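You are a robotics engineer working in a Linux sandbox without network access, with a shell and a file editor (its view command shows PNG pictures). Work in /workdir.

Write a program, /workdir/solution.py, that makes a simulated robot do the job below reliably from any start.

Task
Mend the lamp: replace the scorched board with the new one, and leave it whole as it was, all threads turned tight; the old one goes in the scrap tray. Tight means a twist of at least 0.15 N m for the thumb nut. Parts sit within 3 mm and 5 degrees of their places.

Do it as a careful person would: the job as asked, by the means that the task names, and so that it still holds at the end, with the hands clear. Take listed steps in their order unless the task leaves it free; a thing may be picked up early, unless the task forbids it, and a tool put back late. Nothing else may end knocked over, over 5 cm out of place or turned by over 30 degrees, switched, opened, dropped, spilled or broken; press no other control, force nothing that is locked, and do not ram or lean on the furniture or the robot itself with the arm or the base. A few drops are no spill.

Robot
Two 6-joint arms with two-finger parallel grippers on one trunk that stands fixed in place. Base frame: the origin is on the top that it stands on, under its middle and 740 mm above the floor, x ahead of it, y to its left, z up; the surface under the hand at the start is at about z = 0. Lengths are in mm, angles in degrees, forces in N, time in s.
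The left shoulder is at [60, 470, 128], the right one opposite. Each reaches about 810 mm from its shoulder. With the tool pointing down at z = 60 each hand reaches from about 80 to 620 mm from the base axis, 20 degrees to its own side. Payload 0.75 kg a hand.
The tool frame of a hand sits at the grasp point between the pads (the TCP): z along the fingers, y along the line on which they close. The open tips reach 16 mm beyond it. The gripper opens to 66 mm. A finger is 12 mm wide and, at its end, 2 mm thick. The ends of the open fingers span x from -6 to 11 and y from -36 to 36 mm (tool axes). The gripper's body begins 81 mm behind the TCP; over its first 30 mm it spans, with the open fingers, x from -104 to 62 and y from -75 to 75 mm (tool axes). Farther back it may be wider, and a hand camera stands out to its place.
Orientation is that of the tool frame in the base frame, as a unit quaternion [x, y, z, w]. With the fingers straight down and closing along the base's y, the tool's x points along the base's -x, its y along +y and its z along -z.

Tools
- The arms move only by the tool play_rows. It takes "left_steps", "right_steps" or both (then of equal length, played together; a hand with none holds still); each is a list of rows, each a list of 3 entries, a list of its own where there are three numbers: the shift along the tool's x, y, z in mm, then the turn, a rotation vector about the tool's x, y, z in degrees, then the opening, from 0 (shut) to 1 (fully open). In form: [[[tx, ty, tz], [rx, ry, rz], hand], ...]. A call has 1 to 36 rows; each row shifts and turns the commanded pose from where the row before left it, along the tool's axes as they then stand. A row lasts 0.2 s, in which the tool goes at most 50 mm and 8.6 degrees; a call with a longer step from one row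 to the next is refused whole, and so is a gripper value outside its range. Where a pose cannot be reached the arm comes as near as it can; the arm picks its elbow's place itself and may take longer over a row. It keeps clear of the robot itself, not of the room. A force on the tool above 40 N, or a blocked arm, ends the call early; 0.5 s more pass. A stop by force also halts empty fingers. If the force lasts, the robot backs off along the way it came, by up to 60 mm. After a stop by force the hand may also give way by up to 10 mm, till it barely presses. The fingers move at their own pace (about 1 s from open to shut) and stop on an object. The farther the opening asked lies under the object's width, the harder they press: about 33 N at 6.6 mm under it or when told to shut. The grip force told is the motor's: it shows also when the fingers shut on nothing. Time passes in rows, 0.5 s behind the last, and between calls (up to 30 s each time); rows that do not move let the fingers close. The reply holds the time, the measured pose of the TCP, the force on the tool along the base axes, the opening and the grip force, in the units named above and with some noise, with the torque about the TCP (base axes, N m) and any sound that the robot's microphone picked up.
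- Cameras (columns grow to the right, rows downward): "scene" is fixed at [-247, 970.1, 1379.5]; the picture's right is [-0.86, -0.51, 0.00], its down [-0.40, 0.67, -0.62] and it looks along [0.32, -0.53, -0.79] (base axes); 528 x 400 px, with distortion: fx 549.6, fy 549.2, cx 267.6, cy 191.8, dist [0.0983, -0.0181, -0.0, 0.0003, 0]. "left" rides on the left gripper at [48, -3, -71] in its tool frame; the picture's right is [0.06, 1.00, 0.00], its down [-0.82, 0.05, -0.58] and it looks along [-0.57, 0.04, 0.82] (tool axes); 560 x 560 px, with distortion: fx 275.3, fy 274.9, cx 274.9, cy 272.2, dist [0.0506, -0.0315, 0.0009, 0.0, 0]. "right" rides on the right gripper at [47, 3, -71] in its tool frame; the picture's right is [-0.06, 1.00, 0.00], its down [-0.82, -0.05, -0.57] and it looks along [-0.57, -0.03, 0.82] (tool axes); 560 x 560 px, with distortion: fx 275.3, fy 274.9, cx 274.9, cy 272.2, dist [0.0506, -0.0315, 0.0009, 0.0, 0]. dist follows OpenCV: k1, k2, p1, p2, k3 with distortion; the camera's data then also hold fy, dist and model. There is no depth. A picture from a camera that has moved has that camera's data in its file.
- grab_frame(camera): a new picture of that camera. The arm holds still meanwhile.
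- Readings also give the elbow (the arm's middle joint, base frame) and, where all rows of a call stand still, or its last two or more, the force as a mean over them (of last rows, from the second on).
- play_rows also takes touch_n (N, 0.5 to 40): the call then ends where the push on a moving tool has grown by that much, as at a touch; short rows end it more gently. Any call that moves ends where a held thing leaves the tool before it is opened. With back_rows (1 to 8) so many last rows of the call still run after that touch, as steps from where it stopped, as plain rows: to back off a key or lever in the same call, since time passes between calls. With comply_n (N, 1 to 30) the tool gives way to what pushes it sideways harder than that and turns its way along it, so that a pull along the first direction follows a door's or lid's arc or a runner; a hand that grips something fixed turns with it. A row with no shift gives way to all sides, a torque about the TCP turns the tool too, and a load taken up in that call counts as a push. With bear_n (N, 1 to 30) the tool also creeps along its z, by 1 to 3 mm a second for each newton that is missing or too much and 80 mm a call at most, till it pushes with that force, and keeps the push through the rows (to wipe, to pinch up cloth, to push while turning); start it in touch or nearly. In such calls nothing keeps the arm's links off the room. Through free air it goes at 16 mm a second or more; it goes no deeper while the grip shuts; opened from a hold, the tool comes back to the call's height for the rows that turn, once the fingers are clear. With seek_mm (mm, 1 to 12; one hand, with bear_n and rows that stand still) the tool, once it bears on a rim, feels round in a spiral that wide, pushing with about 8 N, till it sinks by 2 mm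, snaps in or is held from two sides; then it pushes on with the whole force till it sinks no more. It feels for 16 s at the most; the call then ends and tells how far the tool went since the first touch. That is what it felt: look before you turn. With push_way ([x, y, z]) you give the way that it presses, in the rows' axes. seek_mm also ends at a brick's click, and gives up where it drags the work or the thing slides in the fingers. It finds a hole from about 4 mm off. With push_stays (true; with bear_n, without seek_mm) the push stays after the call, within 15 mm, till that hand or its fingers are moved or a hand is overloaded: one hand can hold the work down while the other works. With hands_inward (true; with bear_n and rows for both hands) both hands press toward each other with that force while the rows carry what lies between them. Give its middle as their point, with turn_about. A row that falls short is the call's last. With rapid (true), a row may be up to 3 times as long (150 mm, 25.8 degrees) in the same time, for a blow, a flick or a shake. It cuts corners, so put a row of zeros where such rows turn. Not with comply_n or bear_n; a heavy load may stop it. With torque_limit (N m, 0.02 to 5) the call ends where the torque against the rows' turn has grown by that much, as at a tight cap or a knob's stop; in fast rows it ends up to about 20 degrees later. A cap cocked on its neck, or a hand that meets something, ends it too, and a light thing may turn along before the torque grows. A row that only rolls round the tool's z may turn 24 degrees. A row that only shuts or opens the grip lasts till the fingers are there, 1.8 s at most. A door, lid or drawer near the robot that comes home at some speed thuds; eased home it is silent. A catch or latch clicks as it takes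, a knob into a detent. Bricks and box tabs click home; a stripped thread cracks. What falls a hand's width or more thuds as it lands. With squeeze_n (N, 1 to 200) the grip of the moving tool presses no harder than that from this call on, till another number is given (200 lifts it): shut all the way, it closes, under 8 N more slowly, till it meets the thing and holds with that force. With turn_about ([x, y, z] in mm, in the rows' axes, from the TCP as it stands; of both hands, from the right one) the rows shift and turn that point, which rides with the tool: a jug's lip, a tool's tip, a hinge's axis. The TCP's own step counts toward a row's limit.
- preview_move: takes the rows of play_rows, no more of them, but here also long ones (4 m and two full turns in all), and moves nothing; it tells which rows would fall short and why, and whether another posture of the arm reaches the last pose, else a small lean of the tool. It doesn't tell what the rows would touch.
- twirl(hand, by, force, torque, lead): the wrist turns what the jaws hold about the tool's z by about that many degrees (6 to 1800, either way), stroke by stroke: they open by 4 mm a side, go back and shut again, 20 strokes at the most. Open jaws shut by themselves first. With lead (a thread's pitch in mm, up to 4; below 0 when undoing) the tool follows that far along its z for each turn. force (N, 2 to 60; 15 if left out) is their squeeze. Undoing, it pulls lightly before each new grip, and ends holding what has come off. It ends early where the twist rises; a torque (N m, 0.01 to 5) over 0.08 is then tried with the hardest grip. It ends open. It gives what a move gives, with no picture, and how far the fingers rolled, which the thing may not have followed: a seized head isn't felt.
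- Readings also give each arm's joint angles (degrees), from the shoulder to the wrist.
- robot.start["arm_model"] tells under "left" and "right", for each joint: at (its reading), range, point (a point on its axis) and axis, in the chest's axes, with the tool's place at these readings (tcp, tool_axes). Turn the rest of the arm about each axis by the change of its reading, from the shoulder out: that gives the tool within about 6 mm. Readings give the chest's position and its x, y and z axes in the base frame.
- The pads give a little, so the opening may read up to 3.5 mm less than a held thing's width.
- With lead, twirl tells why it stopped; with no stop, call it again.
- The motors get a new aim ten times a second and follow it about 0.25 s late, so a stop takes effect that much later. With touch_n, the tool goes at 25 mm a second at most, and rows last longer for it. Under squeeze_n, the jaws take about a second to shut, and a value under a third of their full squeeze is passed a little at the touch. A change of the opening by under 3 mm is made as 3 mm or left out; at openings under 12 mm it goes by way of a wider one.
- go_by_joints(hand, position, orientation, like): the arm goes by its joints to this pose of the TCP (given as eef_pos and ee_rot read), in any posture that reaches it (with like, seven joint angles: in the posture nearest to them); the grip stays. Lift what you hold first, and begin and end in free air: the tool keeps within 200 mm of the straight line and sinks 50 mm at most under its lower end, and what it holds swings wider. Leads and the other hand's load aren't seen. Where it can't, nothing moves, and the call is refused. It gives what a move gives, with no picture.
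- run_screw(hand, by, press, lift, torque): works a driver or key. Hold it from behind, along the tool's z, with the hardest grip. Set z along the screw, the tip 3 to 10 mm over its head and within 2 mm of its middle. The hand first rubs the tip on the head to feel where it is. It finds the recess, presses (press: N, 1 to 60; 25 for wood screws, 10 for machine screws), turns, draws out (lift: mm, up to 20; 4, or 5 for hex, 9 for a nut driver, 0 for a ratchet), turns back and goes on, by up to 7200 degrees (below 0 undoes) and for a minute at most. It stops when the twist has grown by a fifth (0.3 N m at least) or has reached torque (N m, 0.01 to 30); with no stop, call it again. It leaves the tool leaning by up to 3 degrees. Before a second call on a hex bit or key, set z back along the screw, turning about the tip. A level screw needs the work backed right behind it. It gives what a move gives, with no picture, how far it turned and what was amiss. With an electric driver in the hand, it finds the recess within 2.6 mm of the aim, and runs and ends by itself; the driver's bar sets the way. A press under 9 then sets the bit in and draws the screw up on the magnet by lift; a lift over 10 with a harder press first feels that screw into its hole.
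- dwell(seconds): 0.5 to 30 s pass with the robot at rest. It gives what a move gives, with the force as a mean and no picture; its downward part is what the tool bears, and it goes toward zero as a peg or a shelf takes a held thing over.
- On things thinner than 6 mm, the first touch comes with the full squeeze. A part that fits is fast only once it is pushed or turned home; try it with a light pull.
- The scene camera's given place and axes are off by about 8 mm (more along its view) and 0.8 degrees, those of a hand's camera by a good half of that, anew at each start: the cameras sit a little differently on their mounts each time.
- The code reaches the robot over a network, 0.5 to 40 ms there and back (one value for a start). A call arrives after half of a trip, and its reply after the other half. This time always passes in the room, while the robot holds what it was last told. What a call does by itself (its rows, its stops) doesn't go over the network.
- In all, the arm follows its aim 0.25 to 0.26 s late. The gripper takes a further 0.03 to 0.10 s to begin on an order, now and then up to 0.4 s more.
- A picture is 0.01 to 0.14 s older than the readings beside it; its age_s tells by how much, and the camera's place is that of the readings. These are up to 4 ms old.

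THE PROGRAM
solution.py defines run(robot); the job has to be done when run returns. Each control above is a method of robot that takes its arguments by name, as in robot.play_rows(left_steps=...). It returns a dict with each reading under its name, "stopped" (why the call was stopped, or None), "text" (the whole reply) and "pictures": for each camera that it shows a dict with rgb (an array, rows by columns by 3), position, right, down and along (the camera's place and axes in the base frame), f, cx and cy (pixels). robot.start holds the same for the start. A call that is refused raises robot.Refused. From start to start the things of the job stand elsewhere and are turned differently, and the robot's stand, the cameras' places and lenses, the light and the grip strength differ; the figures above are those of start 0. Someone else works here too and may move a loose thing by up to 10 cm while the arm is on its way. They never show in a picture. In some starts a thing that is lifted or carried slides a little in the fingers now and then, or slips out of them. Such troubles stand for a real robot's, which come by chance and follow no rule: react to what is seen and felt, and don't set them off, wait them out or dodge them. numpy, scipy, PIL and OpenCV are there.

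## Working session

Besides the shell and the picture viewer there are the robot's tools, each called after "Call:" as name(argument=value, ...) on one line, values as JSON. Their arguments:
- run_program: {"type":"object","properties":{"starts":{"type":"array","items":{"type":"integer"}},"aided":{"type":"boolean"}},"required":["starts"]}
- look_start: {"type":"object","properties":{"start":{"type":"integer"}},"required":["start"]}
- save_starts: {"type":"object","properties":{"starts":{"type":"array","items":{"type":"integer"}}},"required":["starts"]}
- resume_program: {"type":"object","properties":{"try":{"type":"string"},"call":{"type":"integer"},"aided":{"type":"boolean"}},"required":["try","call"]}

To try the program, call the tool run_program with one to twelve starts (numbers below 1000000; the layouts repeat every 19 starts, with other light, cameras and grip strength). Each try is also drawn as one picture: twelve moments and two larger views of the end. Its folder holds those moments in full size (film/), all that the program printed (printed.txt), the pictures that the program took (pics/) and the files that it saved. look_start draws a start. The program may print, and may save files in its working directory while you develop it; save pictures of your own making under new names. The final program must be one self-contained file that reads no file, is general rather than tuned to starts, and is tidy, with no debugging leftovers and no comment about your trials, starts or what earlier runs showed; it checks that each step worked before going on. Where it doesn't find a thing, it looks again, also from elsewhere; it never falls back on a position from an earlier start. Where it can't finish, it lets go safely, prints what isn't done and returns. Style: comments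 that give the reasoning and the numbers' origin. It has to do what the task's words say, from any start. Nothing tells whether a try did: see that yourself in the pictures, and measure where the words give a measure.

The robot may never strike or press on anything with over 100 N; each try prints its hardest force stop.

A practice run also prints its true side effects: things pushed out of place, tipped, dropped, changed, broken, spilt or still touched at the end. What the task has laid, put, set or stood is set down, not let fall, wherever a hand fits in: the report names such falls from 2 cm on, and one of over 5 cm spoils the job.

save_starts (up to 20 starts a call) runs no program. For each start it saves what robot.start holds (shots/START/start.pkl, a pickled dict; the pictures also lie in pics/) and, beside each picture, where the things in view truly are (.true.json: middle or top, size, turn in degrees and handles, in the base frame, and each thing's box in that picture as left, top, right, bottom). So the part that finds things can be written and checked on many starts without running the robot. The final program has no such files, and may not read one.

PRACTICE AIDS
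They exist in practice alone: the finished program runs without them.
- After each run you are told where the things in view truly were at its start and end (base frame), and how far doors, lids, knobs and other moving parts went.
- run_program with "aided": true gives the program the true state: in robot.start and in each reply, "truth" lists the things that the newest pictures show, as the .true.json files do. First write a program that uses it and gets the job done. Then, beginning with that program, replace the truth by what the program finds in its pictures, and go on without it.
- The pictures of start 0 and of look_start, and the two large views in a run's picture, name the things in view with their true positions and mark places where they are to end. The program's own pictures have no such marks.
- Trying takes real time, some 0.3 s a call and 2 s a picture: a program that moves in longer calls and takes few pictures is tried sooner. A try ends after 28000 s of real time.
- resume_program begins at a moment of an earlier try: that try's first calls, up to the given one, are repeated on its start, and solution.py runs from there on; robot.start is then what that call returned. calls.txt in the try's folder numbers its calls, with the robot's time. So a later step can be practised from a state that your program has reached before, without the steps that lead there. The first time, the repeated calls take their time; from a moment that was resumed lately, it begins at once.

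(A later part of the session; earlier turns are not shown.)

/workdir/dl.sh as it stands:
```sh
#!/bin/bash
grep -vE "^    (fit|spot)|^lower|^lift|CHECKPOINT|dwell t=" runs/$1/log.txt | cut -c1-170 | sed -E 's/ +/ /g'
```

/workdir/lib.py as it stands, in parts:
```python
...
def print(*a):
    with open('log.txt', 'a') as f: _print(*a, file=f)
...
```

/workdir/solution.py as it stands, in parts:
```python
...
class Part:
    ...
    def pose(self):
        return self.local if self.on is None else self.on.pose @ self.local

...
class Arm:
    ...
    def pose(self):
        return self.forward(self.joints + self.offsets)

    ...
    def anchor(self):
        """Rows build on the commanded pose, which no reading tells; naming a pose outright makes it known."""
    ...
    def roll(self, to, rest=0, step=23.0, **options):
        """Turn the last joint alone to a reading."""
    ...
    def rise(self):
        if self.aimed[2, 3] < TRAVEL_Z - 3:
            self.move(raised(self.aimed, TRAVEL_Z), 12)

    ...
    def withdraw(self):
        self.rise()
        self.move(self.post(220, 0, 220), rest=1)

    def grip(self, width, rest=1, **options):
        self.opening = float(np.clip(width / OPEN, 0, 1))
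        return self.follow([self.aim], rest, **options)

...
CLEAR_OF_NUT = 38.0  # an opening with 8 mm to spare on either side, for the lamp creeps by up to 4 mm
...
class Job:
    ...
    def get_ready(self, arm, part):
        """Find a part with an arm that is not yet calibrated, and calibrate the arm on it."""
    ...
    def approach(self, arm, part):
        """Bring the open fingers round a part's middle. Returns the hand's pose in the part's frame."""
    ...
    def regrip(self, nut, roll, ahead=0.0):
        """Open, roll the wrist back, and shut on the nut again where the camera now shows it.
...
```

View /workdir/runs/070_start302/film.png

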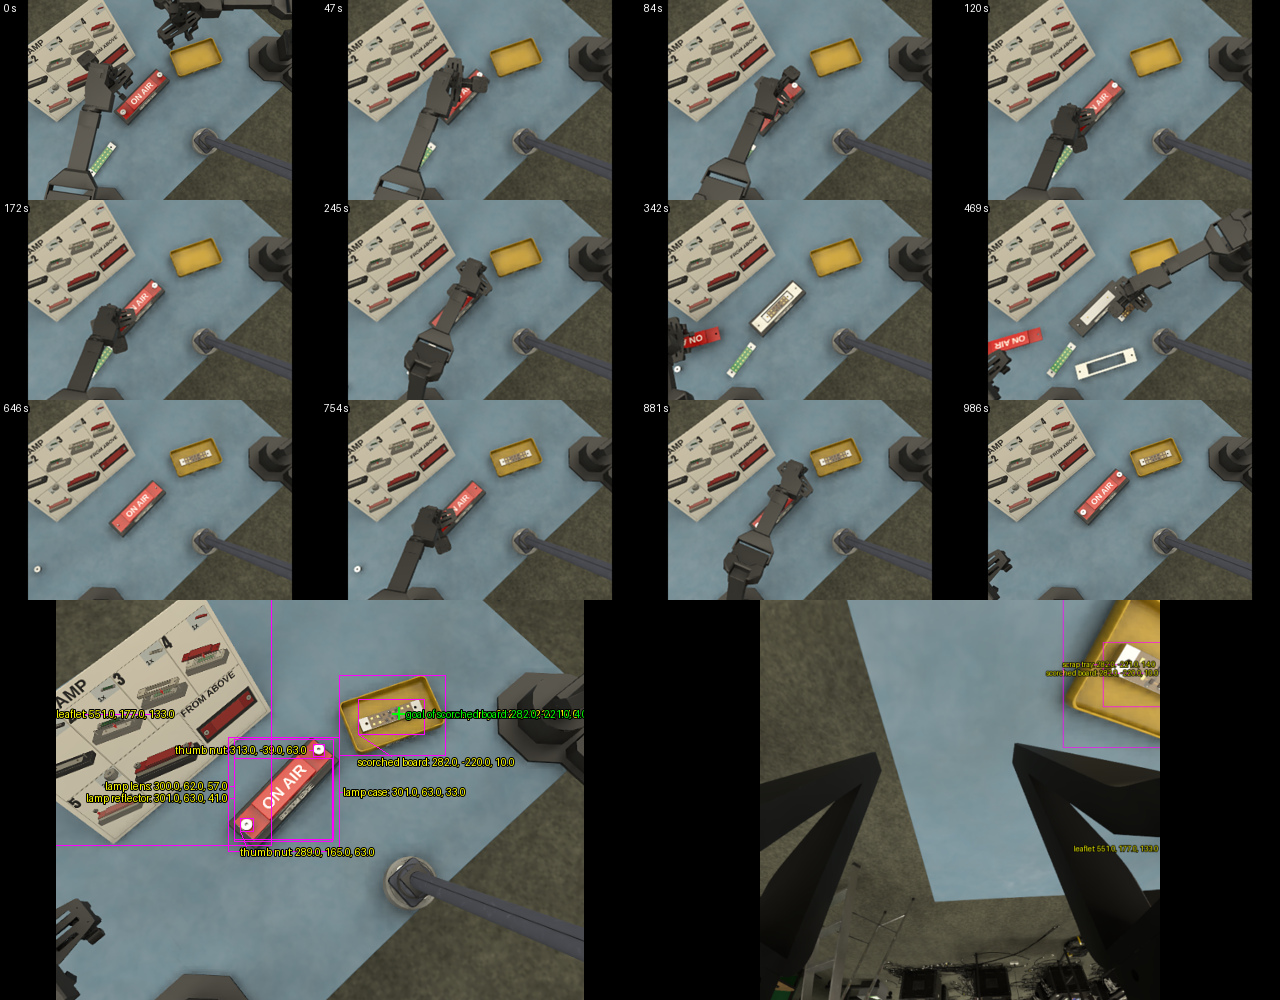

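View /workdir/runs/070_start303/film.png

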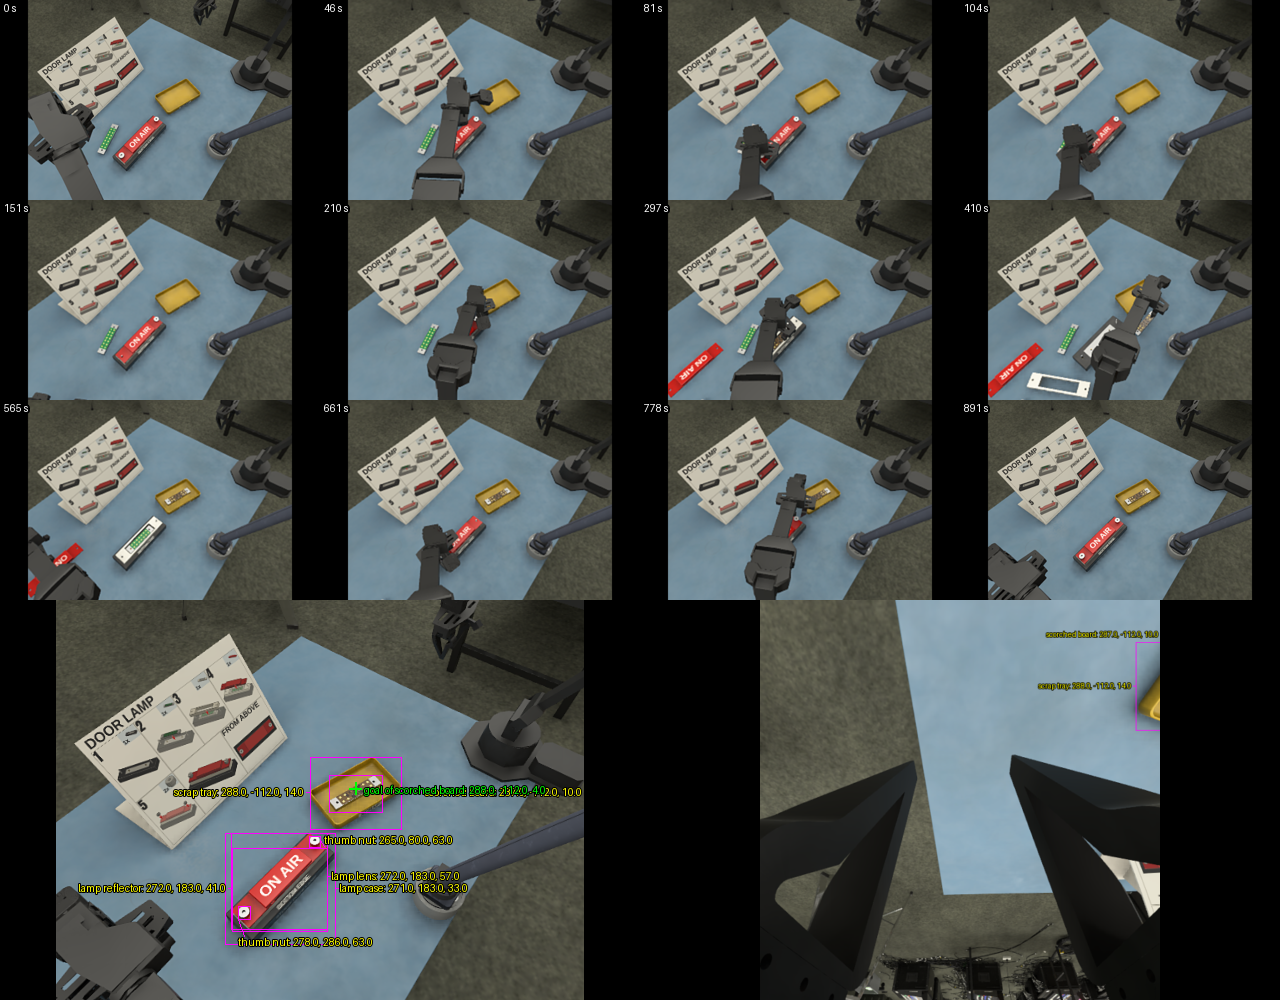

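```bash
cd /workdir && cat build.py; sed -n 1,200p dev.py; grep -h -B1 -A1 "^twists" runs/064_start29[0-7]/log.txt | grep -E "twists|wound" | cut -c1-150; tail -3 runs/070_start304/calls.txt
```

```text
import sys,glob
s=''.join(open(f).read() for f in sorted(glob.glob('/workdir/src/*.py')))
open('/workdir/lib.py','w').write(s+open('/workdir/dev.py').read())
if len(sys.argv)>1: s+=open('/workdir/dev.py').read()+'\n'+''.join(open(a).read() for a in sys.argv[1:])
else: s=''.join(l for l in s.splitlines(True) if '#DBG' not in l)
open('/workdir/solution.py','w').write(s)
compile(s,'solution.py','exec')


# ======================= practice harness (never in the final program)
import pickle, os, time
np.set_printoptions(precision=2, suppress=True, linewidth=200)
_print = print
def print(*a):
    with open('log.txt', 'a') as f: _print(*a, file=f)
if __name__ == 'lib': print = _print
D = np.array([1, 1, 1, 57.3, 57.3, 57.3])
_n = [0]
def overlay(picture, seen, edges, k=2):
    im = cv2.resize(picture.rgb[:, :, ::-1], None, fx=k, fy=k, interpolation=cv2.INTER_CUBIC)
    pts, px, nrm, w = measure_edges(picture, seen, edges(inv(seen)[:3, 3]), 2)
    if len(pts):
        u = picture.pixel(apply(seen, pts[:, :3])); g = (abs(((px - u) * nrm).sum(1)) < 1) & (w > .25)
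        for a, b in zip(u, g):
            cv2.circle(im, tuple(int(v) for v in np.round(((a + .5) * k - .5) * 8)), 9, (0, 255, 0) if b else (255, 0, 255), -1, cv2.LINE_AA, 3)
    return im
class Spy:
    def __init__(s, robot):
        s._r = robot; s.start = robot.start; s.Refused = robot.Refused; s.n = 0; s.truth = robot.start.get('truth'); s.t = 0
    def __getattr__(s, name):
        f = getattr(s._r, name)
        def g(**kw):
            r = f(**kw); s.n += 1; s.t = r.get('time', s.t)
            if r.get('truth'): s.truth = r['truth']
            if r.get('stopped') or name not in ('play_rows', 'grab_frame', 'dwell', 'go_by_joints'):
                print('  [call %d %s t=%.0f]' % (s.n, name, s.t), {k: v for k, v in kw.items() if 'steps' not in k}, ' / '.join(l for l in r['text'].split('\n') if not l.startswith(('left_', 'right_', 'chest', 'time', 'left joints', 'right joints'))))
            for l in r['text'].split('\n'):
                if 'sound' in l or 'heard' in l: print('  [call %d]' % s.n, l)
            return r
        return g
def truth(robot, *names):
    for t in robot.truth or []:
        if 'centre' in t and any(n in t['name'] for n in names): print('   truth', t['name'], t['centre'], t['yaw'], t['tilt'], t['size'] if 'scorch' in t['name'] else '')
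def checkpoint(robot, name, state):
    class P(pickle.Pickler):
        def persistent_id(s, o):
            if o is robot: return 'robot'
            if isinstance(o, type) or type(o).__name__ == 'function':
                if globals().get(getattr(o, '__name__', '')) is o and getattr(o, '__module__', None) == Arm.__module__: return 'g:' + o.__name__
            return None
    with open('ck_%s.pkl' % name, 'wb') as f: P(f).dump((robot.n, state))
    print('CHECKPOINT', name, 'call', robot.n, 't', robot.t)
def restore(robot, path):
    class U(pickle.Unpickler):
        def persistent_load(s, i): return robot if i == 'robot' else globals()[i[2:]]
    robot.n, state = U(open(path, 'rb')).load()
    fresh = dict(old=board_askew, new=board_askew, reflector=reflector_askew, lens=lens_edges)
    for p in state.parts + [getattr(state, 'between', state.case)]: p.edges_askew = None; p.views = getattr(p, 'views', [])
    for k, v in fresh.items(): getattr(state, k).edges_askew = v
    for arm in (state.left, state.right): arm.barred = getattr(arm, 'barred', [])
    return state

if __name__ != 'lib':
    _look = Arm.look
    def look(self):
        p = _look(self)
        with open('looks.pkl', 'ab') as f: pickle.dump((self.robot.n, self.side, p.pose, p.hand, p.width, p.joints, self.robot.truth), f)
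        return p
    Arm.look = look
def looks(run):
    import json, glob
    out = []
    with open(run + '/looks.pkl', 'rb') as f:
        while True:
            try: out.append(pickle.load(f))
            except EOFError: break
    files = sorted(glob.glob(run + '/pics/*.png'), key=lambda n: int(os.path.basename(n).split('_')[0]))
    files = [n for n in files if not n.endswith('scene.png')][-len(out):]
    res = []
    for n, (k, side, pose, hand, width, joints, tr) in zip(files, out):
        d = json.load(open(n[:-3] + 'json')); d['rgb'] = cv2.imread(n)[:, :, ::-1].copy()
        p = Picture(d); p.pose, p.hand, p.width, p.joints, p.truth, p.n, p.file, p.side = pose, hand, width, joints, tr, k, n, side
        p.hidden = finger_mask(p, inv(hand) @ pose, width); res.append(p)
    for side in ('left', 'right'):
        mine = [p for p in res if p.side == side]
        if len(mine) > 1 and abs(mine[0].width - 24) < 4:
            for p in mine: p.balance = balance_of(mine[1])
    return res
twists [0.0, 0.05, 0.01, 0.12, 0.21, 0.34] 19.1
wound 2163.499941620702 55.723754760087914
twists [0.0, 0.13, 0.29, 0.25, 0.36] 19.1
wound 2152.645050896752 54.389359360749836
twists [0.0, 0.41] 19.1
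wound 2181.6187149696925 54.48632288000159
twists [0.0, 0.24, 0.26, 0.27, 0.31] 19.1
wound 2205.5053715750983 55.44920057247101
twists [0.0, 0.07, 0.04, 0.0, -0.01, 0.13, 0.3] 19.2
wound 2163.845089113824 55.4018049321555
twists [0.0, 0.31] 19.4
wound 2213.95962836493 54.86217956857709
twists [0.0, 0.31] 19.5
wound 2170.789135945252 55.5503246220336
twists [0.0, 0.28, 0.24, 0.28, 0.37] 19.2
wound 2194.2450876773123 54.4614710783828
twists [0.0, 0.29, 0.29, 0.33] 19.5
wound 2181.1206237578235 54.49465022167968
twists [0.0, 0.16, 0.19, 0.28, 0.3] 19.1
wound 2188.789729601609 54.817709017676265
twists [0.0, 0.33] 19.4
wound 2173.2297550305366 55.6616423809784
twists [0.0, 0.31] 19.2
wound 2151.973810673518 54.59565811947044
twists [0.0, 0.16, 0.27, 0.31] 19.6
wound 2165.806738914567 54.79035401278246
twists [0.0, 0.28, 0.31] 19.6
wound 2181.0577187928134 54.65190778756086
twists [0.0, 0.05, -0.01, -0.02, 0.12, 0.25, 0.32] 19.1
wound 2159.453343072816 55.78137006659817
twists [0.0, 0.31] 19.2
wound 2181.9527793488637 55.19518988947679
659 887.4 s play_rows
660 887.4 s grab_frame
661 890.6 s play_rows
```

```bash
cd /workdir && cat > tight.py <<'E'
def steps(self):
    arm = self.left
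    def yaws():
        arm.look()
        t = arm.robot.truth
        nuts = [(x['centre'], x['yaw']) for x in t if 'nut' in x['name'] and 'centre' in x]
        near = min(nuts, key=lambda n: np.hypot(*(np.array(n[0][:2]) - arm.pose[:2, 3])))
        case = [x['yaw'] for x in t if 'case' in x['name'] and 'centre' in x]
        return near[1], case
    def probe(nut):
        self.approach(arm, nut)
        self.regrip(nut, 0, 2.0)
        print(nut.name, 'gripped', yaws(), arm.reply['left_wrist_torque'][2])
        for way, count in ((-1, 8), (1, 18)):
            for _ in range(count):
                arm.roll(arm.aim[5] + way * 0.5, rest=4)
                print('  ', way, 'cmd %.2f' % arm.command[5], 'joint %.2f' % arm.joints[5], 'Tz', arm.reply['left_wrist_torque'][2], yaws())
        arm.grip(CLEAR_OF_NUT); arm.rise()
    def look():
        for a in (self.right, self.left): a.anchor(); a.withdraw()
        self.get_ready(arm, self.case)
    return [('survey', look)] + [(nut.name, lambda nut=nut: probe(nut)) for nut in self.nuts]
Job.steps = steps
E
python3 build.py full.py tight.py
```

```text
(no output)
```

Call:
resume_program(try="070_start304", call=661, aided=true)

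```text
start 304: the program crashed; ended at 891 s after 0 calls; force stops 0; side effects: none; picture: runs/071_start304/film.png
truly, at the start (base frame, mm): lamp case middle [359.0, 108.0, 33.0], turned -120.0 degrees; new board middle [205.0, 326.0, 6.0], turned 113.0 degrees; lamp reflector middle [359.0, 108.0, 41.0], turned -120.0 degrees; lamp lens middle [359.0, 108.0, 57.0], turned -120.0 degrees; thumb nut middle [411.0, 197.0, 63.0], turned -120.0 degrees; thumb nut middle [306.0, 19.0, 63.0], turned -120.0 degrees; scrap tray top [315.0, -210.0, 4.0], turned -109.0 degrees; scrap tray middle [315.0, -210.0, 14.0], turned -109.0 degrees; leaflet middle [613.0, 164.0, 133.0], turned -91.0 degrees
truly, at the end (base frame, mm): lamp case middle [351.0, 113.0, 33.0], turned -120.0 degrees; new board middle [352.0, 113.0, 38.0], turned 60.0 degrees; lamp reflector middle [352.0, 114.0, 41.0], turned -120.0 degrees; lamp lens middle [351.0, 114.0, 57.0], turned -120.0 degrees; thumb nut middle [402.0, 203.0, 63.0], turned 136.0 degrees; thumb nut middle [300.0, 24.0, 63.0], turned 104.0 degrees; scorched board middle [310.0, -209.0, 10.0], turned -109.0 degrees; scrap tray top [310.0, -209.0, 4.0], turned -109.0 degrees; scrap tray middle [310.0, -209.0, 14.0], turned -109.0 degrees
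Traceback (most recent call last):
  File "solution.py", line 1880, in run
    try: _run(robot)
         ~~~~^^^^^^^
  File "solution.py", line 1725, in run
    job = Job(robot)
  File "solution.py", line 955, in __init__
    self.left, self.right = Arm(robot, "left"), Arm(robot, "right")
                            ~~~^^^^^^^^^^^^^^^
  File "solution.py", line 584, in __init__
    self.mount = inv(self.forward(self.joints)) @ Picture(robot.start["pictures"][side]).pose
                                                          ~~~~~~~~~~~~~~~~~~~~~~~^^^^^^
KeyError: 'left'
```

```bash
cd /workdir; ./dl.sh 071_start304; python3 build.py; md5sum solution.py
```

```text
Traceback (most recent call last):
 File "solution.py", line 1880, in run
 try: _run(robot)
 ~~~~^^^^^^^
 File "solution.py", line 1725, in run
 job = Job(robot)
 File "solution.py", line 955, in __init__
 self.left, self.right = Arm(robot, "left"), Arm(robot, "right")
 ~~~^^^^^^^^^^^^^^^
 File "solution.py", line 584, in __init__
 self.mount = inv(self.forward(self.joints)) @ Picture(robot.start["pictures"][side]).pose
 ~~~~~~~~~~~~~~~~~~~~~~~^^^^^^
KeyError: 'left'

8a5ce35d3f0c3bc0f6c19452fde6b3c8  solution.py
```

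```bash
cd /workdir && cat >> tight.py <<'E'
_run2 = run
def run(robot):
    for side in ('left', 'right'):
        robot.start.setdefault('pictures', {})[side] = robot.grab_frame(camera=side)['pictures'][side]
    _run2(robot)
E
python3 build.py full.py tight.py
```

```text
(no output)
```

Call:
resume_program(try="070_start304", call=661, aided=true)

```text
start 304: the program ran to its end; ended at 1051 s after 168 calls; force stops 0; side effects: none; picture: runs/072_start304/film.png
truly, at the start (base frame, mm): lamp case middle [359.0, 108.0, 33.0], turned -120.0 degrees; new board middle [205.0, 326.0, 6.0], turned 113.0 degrees; lamp reflector middle [359.0, 108.0, 41.0], turned -120.0 degrees; lamp lens middle [359.0, 108.0, 57.0], turned -120.0 degrees; thumb nut middle [411.0, 197.0, 63.0], turned -120.0 degrees; thumb nut middle [306.0, 19.0, 63.0], turned -120.0 degrees; scrap tray top [315.0, -210.0, 4.0], turned -109.0 degrees; scrap tray middle [315.0, -210.0, 14.0], turned -109.0 degrees; leaflet middle [613.0, 164.0, 133.0], turned -91.0 degrees
truly, at the end (base frame, mm): lamp case middle [351.0, 113.0, 33.0], turned -120.0 degrees; lamp reflector middle [352.0, 114.0, 41.0], turned -120.0 degrees; lamp lens middle [351.0, 114.0, 57.0], turned -120.0 degrees; thumb nut middle [402.0, 203.0, 63.0], turned 135.0 degrees; thumb nut middle [300.0, 24.0, 63.0], turned 102.0 degrees; scorched board middle [310.0, -209.0, 10.0], turned -109.0 degrees; scrap tray top [310.0, -209.0, 4.0], turned -109.0 degrees; scrap tray middle [310.0, -209.0, 14.0], turned -109.0 degrees; leaflet middle [613.0, 164.0, 133.0], turned -91.0 degrees
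```

```bash
cd /workdir; ./dl.sh 072_start304; python3 build.py; md5sum solution.py
```

```text
cal left 5 [-0. -0.32 0.27 1.06 -0.33 1.61 0.07 0.01 -0.17 0.07 -0.01 0.05 6.39 0.2 1.74] 18.5
regrip 55.1 20.1 [-2.21 1.63 -0.53]
first nut gripped (136.0, [-120.0]) -0.03
 -1 cmd -0.39 joint -0.01 Tz 0.07 (136.0, [-120.0])
 -1 cmd -0.89 joint 0.00 Tz 0.19 (136.0, [-120.0])
 -1 cmd -1.39 joint 0.02 Tz 0.22 (136.0, [-120.0])
 -1 cmd -1.89 joint -0.19 Tz 0.3 (135.0, [-120.0])
 -1 cmd -2.39 joint -0.29 Tz 0.29 (135.0, [-120.0])
 -1 cmd -2.89 joint -0.50 Tz 0.36 (135.0, [-120.0])
 -1 cmd -3.39 joint -1.00 Tz 0.38 (135.0, [-120.0])
 -1 cmd -3.89 joint -1.32 Tz 0.32 (135.0, [-120.0])
 1 cmd -3.39 joint -1.50 Tz 0.34 (134.0, [-120.0])
 1 cmd -2.89 joint -1.93 Tz 0.2 (134.0, [-120.0])
 1 cmd -2.39 joint -1.91 Tz 0.1 (134.0, [-120.0])
 1 cmd -1.89 joint -1.71 Tz 0.0 (134.0, [-120.0])
 1 cmd -1.39 joint -1.68 Tz -0.1 (134.0, [-120.0])
 1 cmd -0.89 joint -1.68 Tz -0.04 (134.0, [-120.0])
 1 cmd -0.39 joint -1.42 Tz -0.09 (134.0, [-120.0])
 1 cmd 0.11 joint -0.31 Tz -0.05 (134.0, [-120.0])
 1 cmd 0.61 joint 0.08 Tz -0.09 (134.0, [-120.0])
 1 cmd 1.11 joint 0.29 Tz -0.13 (134.0, [-120.0])
 1 cmd 1.61 joint 0.97 Tz -0.11 (134.0, [-120.0])
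 1 cmd 2.11 joint 1.46 Tz -0.07 (135.0, [-120.0])
 1 cmd 2.61 joint 1.62 Tz -0.12 (135.0, [-120.0])
 1 cmd 3.11 joint 2.31 Tz -0.11 (135.0, [-120.0])
 1 cmd 3.61 joint 3.20 Tz -0.06 (135.0, [-120.0])
 1 cmd 4.11 joint 3.54 Tz -0.1 (135.0, [-120.0])
 1 cmd 4.61 joint 3.80 Tz -0.12 (135.0, [-120.0])
 1 cmd 5.11 joint 4.40 Tz -0.02 (135.0, [-120.0])
regrip 55.6 19.6 [-1.4 2.63 -1.18]
second nut gripped (104.0, [-120.0]) 0.0
 -1 cmd 0.03 joint 0.59 Tz 0.04 (104.0, [-120.0])
 -1 cmd -0.47 joint 0.59 Tz 0.13 (104.0, [-120.0])
 -1 cmd -0.97 joint 0.42 Tz 0.2 (104.0, [-120.0])
 -1 cmd -1.47 joint -0.03 Tz 0.23 (103.0, [-120.0])
 -1 cmd -1.97 joint -0.20 Tz 0.22 (103.0, [-120.0])
 -1 cmd -2.47 joint -0.68 Tz 0.23 (103.0, [-120.0])
 -1 cmd -2.97 joint -0.87 Tz 0.28 (103.0, [-120.0])
 -1 cmd -3.47 joint -1.42 Tz 0.31 (102.0, [-120.0])
 1 cmd -2.97 joint -1.61 Tz 0.22 (102.0, [-120.0])
 1 cmd -2.47 joint -1.71 Tz 0.14 (102.0, [-120.0])
 1 cmd -1.97 joint -1.71 Tz 0.05 (102.0, [-120.0])
 1 cmd -1.47 joint -1.53 Tz 0.07 (102.0, [-120.0])
 1 cmd -0.97 joint -1.41 Tz -0.05 (102.0, [-120.0])
 1 cmd -0.47 joint -0.60 Tz -0.01 (102.0, [-120.0])
 1 cmd 0.03 joint -0.40 Tz -0.05 (102.0, [-120.0])
 1 cmd 0.53 joint 0.62 Tz 0.03 (102.0, [-120.0])
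 1 cmd 1.03 joint 0.99 Tz 0.06 (102.0, [-120.0])
 1 cmd 1.53 joint 1.51 Tz 0.02 (102.0, [-120.0])
 1 cmd 2.03 joint 2.09 Tz 0.05 (102.0, [-120.0])
 1 cmd 2.53 joint 2.20 Tz -0.05 (102.0, [-120.0])
 1 cmd 3.03 joint 2.39 Tz -0.05 (102.0, [-120.0])
 1 cmd 3.53 joint 2.78 Tz -0.1 (102.0, [-120.0])
 1 cmd 4.03 joint 3.38 Tz -0.07 (102.0, [-120.0])
 1 cmd 4.53 joint 3.57 Tz -0.06 (102.0, [-120.0])
 1 cmd 5.03 joint 4.07 Tz -0.17 (102.0, [-120.0])
 1 cmd 5.53 joint 4.51 Tz -0.17 (102.0, [-120.0])
The lamp is mended.
END call 166 t 1050.9
8a5ce35d3f0c3bc0f6c19452fde6b3c8  solution.py
```

```bash
cd /workdir; md5sum solution.py old/solution_070.py
```

```text
8a5ce35d3f0c3bc0f6c19452fde6b3c8  solution.py
8a5ce35d3f0c3bc0f6c19452fde6b3c8  old/solution_070.py
```

Call:
run_program(starts=[310,311,312,313,314,315,316,317,318,319,320,321])

```text
start 310: the program ran to its end; ended at 284 s after 113 calls; force stops 0; side effects: none; picture: runs/073_start310/film.png
truly, at the start (base frame, mm): lamp case middle [416.0, 74.0, 33.0], turned -95.0 degrees; new board middle [174.0, 229.0, 6.0], turned 160.0 degrees; lamp reflector middle [416.0, 74.0, 41.0], turned -95.0 degrees; lamp lens middle [416.0, 74.0, 57.0], turned -95.0 degrees; thumb nut middle [424.0, 176.0, 63.0], turned -95.0 degrees; thumb nut middle [408.0, -29.0, 63.0], turned -95.0 degrees; scrap tray top [218.0, -213.0, 4.0], turned 63.0 degrees; scrap tray middle [218.0, -213.0, 14.0], turned 63.0 degrees; leaflet middle [669.0, -6.0, 133.0], turned -86.0 degrees
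truly, at the end (base frame, mm): lamp case middle [416.0, 74.0, 33.0], turned -95.0 degrees; new board middle [174.0, 229.0, 6.0], turned 160.0 degrees; lamp reflector middle [416.0, 74.0, 41.0], turned -95.0 degrees; lamp lens middle [416.0, 74.0, 57.0], turned -95.0 degrees; thumb nut middle [424.0, 176.0, 63.0], turned -95.0 degrees; thumb nut middle [408.0, -29.0, 63.0], turned -95.0 degrees; scrap tray top [218.0, -213.0, 4.0], turned 63.0 degrees; scrap tray middle [218.0, -213.0, 14.0], turned 63.0 degrees
Could not take off the first nut: the lamp cannot be brought within reach.
Could not take off the first nut: the lamp cannot be brought within reach.
Could not take off the first nut: the lamp cannot be brought within reach.
Could not take off the first nut: the lamp cannot be brought within reach.
Could not take off the first nut: the lamp cannot be brought within reach.
Could not take off the first nut: the lamp cannot be brought within reach.
Could not take off the first nut: the lamp cannot be brought within reach.
Could not take off the first nut: the lamp cannot be brought within reach.
Not done: take off the first nut; take off the second nut; take off the lens; take off the reflector; lay the scorched board in the scrap tray; fit the new board; put back the reflector; put back the lens; turn the first nut tight; turn the second nut tight; slide the lamp back to its place; look the lamp over.

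start 311: the program ran to its end; ended at 1007 s after 720 calls; force stops 0; side effects: none; picture: runs/073_start311/film.png
truly, at the start (base frame, mm): lamp case middle [430.0, -37.0, 33.0], turned -125.0 degrees; new board middle [252.0, 128.0, 6.0], turned 103.0 degrees; lamp reflector middle [430.0, -37.0, 41.0], turned -125.0 degrees; lamp lens middle [430.0, -37.0, 57.0], turned -125.0 degrees; thumb nut middle [489.0, 48.0, 63.0], turned -125.0 degrees; thumb nut middle [371.0, -121.0, 63.0], turned -125.0 degrees; scrap tray top [407.0, -322.0, 4.0], turned -58.0 degrees; scrap tray middle [407.0, -322.0, 14.0], turned -58.0 degrees; leaflet middle [670.0, -21.0, 133.0], turned -94.0 degrees
truly, at the end (base frame, mm): lamp case middle [433.0, -44.0, 33.0], turned -127.0 degrees; lamp reflector middle [433.0, -44.0, 41.0], turned -127.0 degrees; lamp lens middle [433.0, -44.0, 57.0], turned -127.0 degrees; thumb nut middle [494.0, 39.0, 63.0], turned 104.0 degrees; thumb nut middle [371.0, -126.0, 63.0], turned 49.0 degrees; scorched board middle [408.0, -322.0, 10.0], turned 122.0 degrees; scrap tray top [407.0, -322.0, 4.0], turned -58.0 degrees; scrap tray middle [407.0, -322.0, 14.0], turned -58.0 degrees
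The lamp is mended.

start 312: the program ran to its end; ended at 902 s after 676 calls; force stops 0; side effects: none; picture: runs/073_start312/film.png
truly, at the start (base frame, mm): lamp case middle [211.0, 46.0, 33.0], turned -110.0 degrees; new board middle [235.0, 281.0, 6.0], turned -27.0 degrees; lamp reflector middle [211.0, 46.0, 41.0], turned -110.0 degrees; lamp lens middle [211.0, 46.0, 57.0], turned -110.0 degrees; thumb nut middle [245.0, 143.0, 63.0], turned -110.0 degrees; thumb nut middle [176.0, -51.0, 63.0], turned -110.0 degrees; scrap tray top [327.0, -257.0, 4.0], turned -59.0 degrees; scrap tray middle [327.0, -257.0, 14.0], turned -59.0 degrees; leaflet middle [592.0, 41.0, 133.0], turned -101.0 degrees
truly, at the end (base frame, mm): lamp case middle [203.0, 50.0, 33.0], turned -110.0 degrees; lamp reflector middle [202.0, 51.0, 41.0], turned -110.0 degrees; lamp lens middle [202.0, 51.0, 57.0], turned -110.0 degrees; thumb nut middle [238.0, 147.0, 63.0], turned 122.0 degrees; thumb nut middle [168.0, -47.0, 63.0], turned 100.0 degrees; scorched board middle [328.0, -257.0, 10.0], turned -59.0 degrees; scrap tray top [328.0, -257.0, 4.0], turned -59.0 degrees; scrap tray middle [328.0, -257.0, 14.0], turned -59.0 degrees
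Could not fit the new board: stopped in row 7 (left hand): the held thing left the tool; the commanded pose is now the measured one.
Could not turn the second nut tight: the second nut does not go on.
The lamp is mended.

start 313: the program ran to its end; ended at 887 s after 650 calls; force stops 0; side effects: none; picture: runs/073_start313/film.png
truly, at the start (base frame, mm): lamp case middle [333.0, 29.0, 33.0], turned -156.0 degrees; new board middle [221.0, 384.0, 6.0], turned -88.0 degrees; lamp reflector middle [333.0, 29.0, 41.0], turned -156.0 degrees; lamp lens middle [333.0, 29.0, 57.0], turned -156.0 degrees; thumb nut middle [427.0, 71.0, 63.0], turned -156.0 degrees; thumb nut middle [239.0, -13.0, 63.0], turned -156.0 degrees; scrap tray top [174.0, -203.0, 4.0], turned -56.0 degrees; scrap tray middle [174.0, -203.0, 14.0], turned -56.0 degrees; leaflet middle [625.0, 181.0, 133.0], turned -89.0 degrees
truly, at the end (base frame, mm): lamp case middle [330.0, 36.0, 33.0], turned -156.0 degrees; lamp reflector middle [330.0, 35.0, 41.0], turned -156.0 degrees; lamp lens middle [330.0, 35.0, 57.0], turned -156.0 degrees; thumb nut middle [424.0, 78.0, 63.0], turned 81.0 degrees; thumb nut middle [236.0, -6.0, 63.0], turned 91.0 degrees; scorched board middle [171.0, -207.0, 10.0], turned -56.0 degrees; scrap tray top [169.0, -205.0, 4.0], turned -56.0 degrees; scrap tray middle [169.0, -205.0, 14.0], turned -56.0 degrees
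The lamp is mended.

start 314: the program ran to its end; ended at 916 s after 682 calls; force stops 0; side effects: none; picture: runs/073_start314/film.png
truly, at the start (base frame, mm): lamp case middle [242.0, 99.0, 33.0], turned -107.0 degrees; new board middle [403.0, 206.0, 6.0], turned -120.0 degrees; lamp reflector middle [242.0, 99.0, 41.0], turned -107.0 degrees; lamp lens middle [242.0, 99.0, 57.0], turned -107.0 degrees; thumb nut middle [272.0, 198.0, 63.0], turned -107.0 degrees; thumb nut middle [212.0, 1.0, 63.0], turned -107.0 degrees; scrap tray top [243.0, -225.0, 4.0], turned -124.0 degrees; scrap tray middle [243.0, -225.0, 14.0], turned -124.0 degrees; leaflet middle [608.0, 11.0, 133.0], turned -101.0 degrees
truly, at the end (base frame, mm): lamp case middle [235.0, 103.0, 33.0], turned -109.0 degrees; lamp reflector middle [236.0, 104.0, 41.0], turned -109.0 degrees; lamp lens middle [236.0, 104.0, 57.0], turned -109.0 degrees; thumb nut middle [269.0, 201.0, 63.0], turned 95.0 degrees; thumb nut middle [201.0, 6.0, 63.0], turned 150.0 degrees; scorched board middle [246.0, -228.0, 10.0], turned -124.0 degrees; scrap tray top [248.0, -227.0, 4.0], turned -124.0 degrees; scrap tray middle [248.0, -227.0, 14.0], turned -124.0 degrees
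Could not lay the scorched board in the scrap tray: stopped in row 7 (right hand): the held thing left the tool; the commanded pose is now the measured one.
The lamp is mended.

start 315: the program ran to its end; ended at 883 s after 530 calls; force stops 0; side effects: none; picture: runs/073_start315/film.png
truly, at the start (base frame, mm): lamp case middle [263.0, 96.0, 33.0], turned -77.0 degrees; new board middle [302.0, 404.0, 6.0], turned 119.0 degrees; lamp reflector middle [263.0, 96.0, 41.0], turned -77.0 degrees; lamp lens middle [263.0, 96.0, 57.0], turned -77.0 degrees; thumb nut middle [240.0, 197.0, 63.0], turned -77.0 degrees; thumb nut middle [285.0, -4.0, 63.0], turned -77.0 degrees; scrap tray top [257.0, -199.0, 4.0], turned -116.0 degrees; scrap tray middle [257.0, -199.0, 14.0], turned -116.0 degrees; leaflet middle [634.0, 209.0, 133.0], turned -101.0 degrees
truly, at the end (base frame, mm): lamp case middle [262.0, 96.0, 33.0], turned -78.0 degrees; new board middle [302.0, 404.0, 6.0], turned 119.0 degrees; lamp reflector middle [421.0, 326.0, 9.0], turned -77.0 degrees; lamp lens middle [480.0, 477.0, 8.0], turned -78.0 degrees; thumb nut middle [328.0, 603.0, 8.0], turned -118.0 degrees; thumb nut middle [349.0, 534.0, 8.0], turned -102.0 degrees; scorched board middle [175.0, 4.0, 6.0], turned -78.0 degrees; scrap tray top [257.0, -199.0, 4.0], turned -116.0 degrees; scrap tray middle [257.0, -199.0, 14.0], turned -116.0 degrees
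Could not lay the scorched board in the scrap tray: the scorched board is not to be seen.
Could not lay the scorched board in the scrap tray: the scorched board is not to be seen.
Could not lay the scorched board in the scrap tray: the scorched board is not to be seen.
Could not lay the scorched board in the scrap tray: the scorched board is not to be seen.
Could not lay the scorched board in the scrap tray: the scorched board is not to be seen.
Could not lay the scorched board in the scrap tray: the scorched board is not to be seen.
Could not lay the scorched board in the scrap tray: the scorched board is not to be seen.
Could not lay the scorched board in the scrap tray: the scorched board is not to be seen.
Not done: lay the scorched board in the scrap tray; fit the new board; put back the reflector; put back the lens; turn the first nut tight; turn the second nut tight; slide the lamp back to its place; look the lamp over.

start 316: the program ran to its end; ended at 865 s after 641 calls; force stops 0; side effects: none; picture: runs/073_start316/film.png
truly, at the start (base frame, mm): lamp case middle [339.0, 129.0, 33.0], turned -112.0 degrees; new board middle [223.0, 398.0, 6.0], turned 123.0 degrees; lamp reflector middle [339.0, 129.0, 41.0], turned -112.0 degrees; lamp lens middle [339.0, 129.0, 57.0], turned -112.0 degrees; thumb nut middle [378.0, 224.0, 63.0], turned -112.0 degrees; thumb nut middle [300.0, 33.0, 63.0], turned -112.0 degrees; scrap tray top [245.0, -191.0, 4.0], turned -82.0 degrees; scrap tray middle [245.0, -191.0, 14.0], turned -82.0 degrees; leaflet middle [571.0, 111.0, 133.0], turned -84.0 degrees
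truly, at the end (base frame, mm): lamp case middle [332.0, 133.0, 33.0], turned -114.0 degrees; lamp reflector middle [332.0, 133.0, 41.0], turned -114.0 degrees; lamp lens middle [332.0, 132.0, 57.0], turned -114.0 degrees; thumb nut middle [374.0, 227.0, 63.0], turned 131.0 degrees; thumb nut middle [289.0, 39.0, 63.0], turned 121.0 degrees; scorched board middle [241.0, -191.0, 10.0], turned -82.0 degrees; scrap tray top [241.0, -192.0, 4.0], turned -82.0 degrees; scrap tray middle [241.0, -192.0, 14.0], turned -82.0 degrees
The lamp is mended.

start 317: the program ran to its end; ended at 915 s after 666 calls; force stops 0; side effects: none; picture: runs/073_start317/film.png
truly, at the start (base frame, mm): lamp case middle [311.0, 41.0, 33.0], turned -68.0 degrees; new board middle [298.0, 317.0, 6.0], turned -124.0 degrees; lamp reflector middle [311.0, 41.0, 41.0], turned -68.0 degrees; lamp lens middle [311.0, 41.0, 57.0], turned -68.0 degrees; thumb nut middle [272.0, 137.0, 63.0], turned -68.0 degrees; thumb nut middle [349.0, -54.0, 63.0], turned -68.0 degrees; scrap tray top [235.0, -251.0, 4.0], turned -128.0 degrees; scrap tray middle [235.0, -251.0, 14.0], turned -128.0 degrees; leaflet middle [620.0, -18.0, 133.0], turned -73.0 degrees
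truly, at the end (base frame, mm): lamp case middle [306.0, 38.0, 33.0], turned -68.0 degrees; lamp reflector middle [307.0, 37.0, 41.0], turned -68.0 degrees; lamp lens middle [307.0, 37.0, 57.0], turned -68.0 degrees; thumb nut middle [267.0, 133.0, 63.0], turned 148.0 degrees; thumb nut middle [345.0, -58.0, 63.0], turned 144.0 degrees; scorched board middle [231.0, -248.0, 10.0], turned -128.0 degrees; scrap tray top [232.0, -248.0, 4.0], turned -128.0 degrees; scrap tray middle [232.0, -248.0, 14.0], turned -128.0 degrees
The lamp is mended.

start 318: the program ran to its end; ended at 926 s after 652 calls; force stops 0; side effects: none; picture: runs/073_start318/film.png
truly, at the start (base frame, mm): lamp case middle [188.0, 87.0, 33.0], turned -93.0 degrees; new board middle [302.0, 322.0, 6.0], turned 145.0 degrees; lamp reflector middle [188.0, 87.0, 41.0], turned -93.0 degrees; lamp lens middle [188.0, 87.0, 57.0], turned -93.0 degrees; thumb nut middle [193.0, 189.0, 63.0], turned -93.0 degrees; thumb nut middle [183.0, -16.0, 63.0], turned -93.0 degrees; scrap tray top [211.0, -201.0, 4.0], turned -70.0 degrees; leaflet middle [504.0, 151.0, 133.0], turned -90.0 degrees; scrap tray middle [211.0, -201.0, 14.0], turned -70.0 degrees
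truly, at the end (base frame, mm): lamp case middle [182.0, 88.0, 33.0], turned -94.0 degrees; lamp reflector middle [182.0, 89.0, 41.0], turned -94.0 degrees; lamp lens middle [183.0, 88.0, 57.0], turned -94.0 degrees; thumb nut middle [189.0, 191.0, 63.0], turned 155.0 degrees; thumb nut middle [175.0, -14.0, 63.0], turned 129.0 degrees; scorched board middle [207.0, -204.0, 10.0], turned -70.0 degrees; scrap tray top [208.0, -203.0, 4.0], turned -70.0 degrees; scrap tray middle [208.0, -203.0, 14.0], turned -70.0 degrees; leaflet middle [504.0, 151.0, 133.0], turned -90.0 degrees
Could not put back the reflector: stopped in row 9 (left hand): the held thing left the tool; the commanded pose is now the measured one.
The lamp is mended.

start 319: the program ran to its end; ended at 868 s after 637 calls; force stops 0; side effects: none; picture: runs/073_start319/film.png
truly, at the start (base frame, mm): lamp case middle [310.0, 136.0, 33.0], turned -119.0 degrees; new board middle [294.0, 376.0, 6.0], turned 120.0 degrees; lamp reflector middle [310.0, 136.0, 41.0], turned -119.0 degrees; lamp lens middle [310.0, 136.0, 57.0], turned -119.0 degrees; thumb nut middle [359.0, 226.0, 63.0], turned -119.0 degrees; thumb nut middle [260.0, 45.0, 63.0], turned -119.0 degrees; scrap tray top [250.0, -208.0, 4.0], turned -110.0 degrees; scrap tray middle [250.0, -208.0, 14.0], turned -110.0 degrees; leaflet middle [583.0, 94.0, 133.0], turned -77.0 degrees
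truly, at the end (base frame, mm): lamp case middle [302.0, 142.0, 33.0], turned -120.0 degrees; lamp reflector middle [302.0, 143.0, 41.0], turned -120.0 degrees; lamp lens middle [302.0, 143.0, 57.0], turned -120.0 degrees; thumb nut middle [353.0, 231.0, 63.0], turned 113.0 degrees; thumb nut middle [251.0, 52.0, 63.0], turned 114.0 degrees; scorched board middle [254.0, -209.0, 10.0], turned -109.0 degrees; scrap tray top [254.0, -209.0, 4.0], turned -110.0 degrees; scrap tray middle [254.0, -209.0, 14.0], turned -110.0 degrees
The lamp is mended.

start 320: the program ran to its end; ended at 865 s after 643 calls; force stops 0; side effects: none; picture: runs/073_start320/film.png
truly, at the start (base frame, mm): lamp case middle [245.0, 94.0, 33.0], turned -86.0 degrees; new board middle [273.0, 347.0, 6.0], turned 63.0 degrees; lamp reflector middle [245.0, 94.0, 41.0], turned -86.0 degrees; lamp lens middle [245.0, 94.0, 57.0], turned -86.0 degrees; thumb nut middle [238.0, 197.0, 63.0], turned -86.0 degrees; thumb nut middle [252.0, -9.0, 63.0], turned -86.0 degrees; scrap tray top [252.0, -185.0, 4.0], turned -27.0 degrees; scrap tray middle [252.0, -185.0, 14.0], turned -27.0 degrees; leaflet middle [599.0, 27.0, 133.0], turned -95.0 degrees
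truly, at the end (base frame, mm): lamp case middle [238.0, 97.0, 33.0], turned -89.0 degrees; lamp reflector middle [238.0, 97.0, 41.0], turned -89.0 degrees; lamp lens middle [238.0, 96.0, 57.0], turned -89.0 degrees; thumb nut middle [236.0, 200.0, 63.0], turned 140.0 degrees; thumb nut middle [240.0, -6.0, 63.0], turned 123.0 degrees; scorched board middle [252.0, -184.0, 10.0], turned 152.0 degrees; scrap tray top [252.0, -185.0, 4.0], turned -27.0 degrees; scrap tray middle [252.0, -185.0, 14.0], turned -27.0 degrees
The lamp is mended.

start 321: the program ran to its end; ended at 943 s after 703 calls; force stops 0; side effects: none; picture: runs/073_start321/film.png
truly, at the start (base frame, mm): lamp case middle [301.0, 63.0, 33.0], turned -84.0 degrees; new board middle [215.0, 341.0, 6.0], turned 103.0 degrees; lamp reflector middle [301.0, 63.0, 41.0], turned -84.0 degrees; lamp lens middle [301.0, 63.0, 57.0], turned -84.0 degrees; thumb nut middle [290.0, 166.0, 63.0], turned -84.0 degrees; thumb nut middle [311.0, -39.0, 63.0], turned -84.0 degrees; scrap tray top [282.0, -221.0, 4.0], turned -111.0 degrees; scrap tray middle [282.0, -221.0, 14.0], turned -111.0 degrees; leaflet middle [551.0, 177.0, 133.0], turned -88.0 degrees
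truly, at the end (base frame, mm): lamp case middle [299.0, 61.0, 33.0], turned -83.0 degrees; lamp reflector middle [299.0, 61.0, 41.0], turned -83.0 degrees; lamp lens middle [299.0, 61.0, 57.0], turned -83.0 degrees; thumb nut middle [287.0, 163.0, 63.0], turned 155.0 degrees; thumb nut middle [311.0, -42.0, 63.0], turned 144.0 degrees; scorched board middle [282.0, -221.0, 10.0], turned -112.0 degrees; scrap tray top [282.0, -221.0, 4.0], turned -111.0 degrees; scrap tray middle [282.0, -221.0, 14.0], turned -111.0 degrees; leaflet middle [551.0, 177.0, 133.0], turned -88.0 degrees
The lamp is mended.
```

```bash
cd /workdir; ls runs/073_start310/pics | tr '\n' ' '; ls runs/073_start315/pics | grep right.png | tr '\n' ' '; cat mont.py
```

```text
000_left.json 000_left.png 000_right.json 000_right.png 000_scene.json 000_scene.png 009_left.json 009_left.png 011_left.json 011_left.png 013_left.json 013_left.png 016_left.json 016_left.png 018_left.json 018_left.png 020_left.json 020_left.png 023_left.json 023_left.png 025_left.json 025_left.png 027_left.json 027_left.png 030_left.json 030_left.png 032_left.json 032_left.png 035_left.json 035_left.png 038_left.json 038_left.png 040_left.json 040_left.png 045_right.json 045_right.png 047_right.json 047_right.png 050_right.json 050_right.png 052_right.json 052_right.png 054_right.json 054_right.png 057_right.json 057_right.png 059_right.json 059_right.png 061_right.json 061_right.png 064_right.json 064_right.png 066_right.json 066_right.png 069_right.json 069_right.png 072_right.json 072_right.png 074_right.json 074_right.png 077_right.json 077_right.png 079_right.json 079_right.png 081_right.json 081_right.png 084_right.json 084_right.png 086_right.json 086_right.png 088_right.json 088_right.png 090_right.json 090_right.png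 093_right.json 093_right.png 000_right.png 291_right.png 293_right.png 295_right.png 298_right.png 300_right.png 302_right.png 304_right.png 306_right.png 308_right.png 310_right.png 312_right.png 315_right.png 317_right.png 319_right.png 324_right.png 327_right.png 330_right.png 332_right.png 334_right.png 337_right.png 339_right.png 341_right.png 343_right.png 345_right.png 347_right.png 358_right.png 361_right.png 363_right.png 365_right.png 368_right.png 370_right.png 372_right.png 374_right.png 376_right.png 378_right.png 380_right.png 391_right.png 394_right.png 396_right.png 398_right.png 401_right.png 403_right.png 405_right.png 407_right.png 409_right.png 411_right.png 413_right.png 424_right.png 427_right.png 429_right.png 431_right.png 433_right.png 436_right.png 438_right.png 440_right.png 442_right.png 444_right.png 446_right.png 456_right.png 459_right.png 462_right.png 464_right.png 466_right.png 468_right.png 470_right.png 472_right.png 474_right.png 476_right.png 479_right.png 489_right.png 492_right.png 494_right.png 496_right.png 499_right.png 501_right.png 503_right.png 505_right.png 507_right.png 509_right.png 511_right.png 521_right.png 524_right.png 526_right.png 529_right.png 531_right.png 533_right.png 535_right.png 537_right.png 539_right.png 541_right.png 543_right.png 554_right.png 557_right.png 559_right.png 561_right.png 563_right.png 565_right.png 567_right.png 569_right.png 571_right.png 573_right.png 576_right.png import sys,cv2,numpy as np
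def mont(files,cols,out,scale=1.0,labels=None):
    ims=[cv2.imread(f) if isinstance(f,str) else f for f in files]
    ims=[cv2.resize(i,None,fx=scale,fy=scale,interpolation=cv2.INTER_AREA if scale<1 else cv2.INTER_CUBIC) for i in ims]
    h=max(i.shape[0] for i in ims);w=max(i.shape[1] for i in ims)
    rows=(len(ims)+cols-1)//cols
    M=np.zeros((rows*h,cols*w,3),np.uint8)
    for k,i in enumerate(ims):
        r,c=divmod(k,cols);M[r*h:r*h+i.shape[0],c*w:c*w+i.shape[1]]=i
        lab=labels[k] if labels else (files[k][-28:] if isinstance(files[k],str) else str(k))
        cv2.putText(M,lab,(c*w+3,r*h+13),0,0.45,(0,255,255),1)
    cv2.imwrite(out,M)
if __name__=='__main__':
    mont(sys.argv[4:],int(sys.argv[2]),sys.argv[1],float(sys.argv[3]))
```

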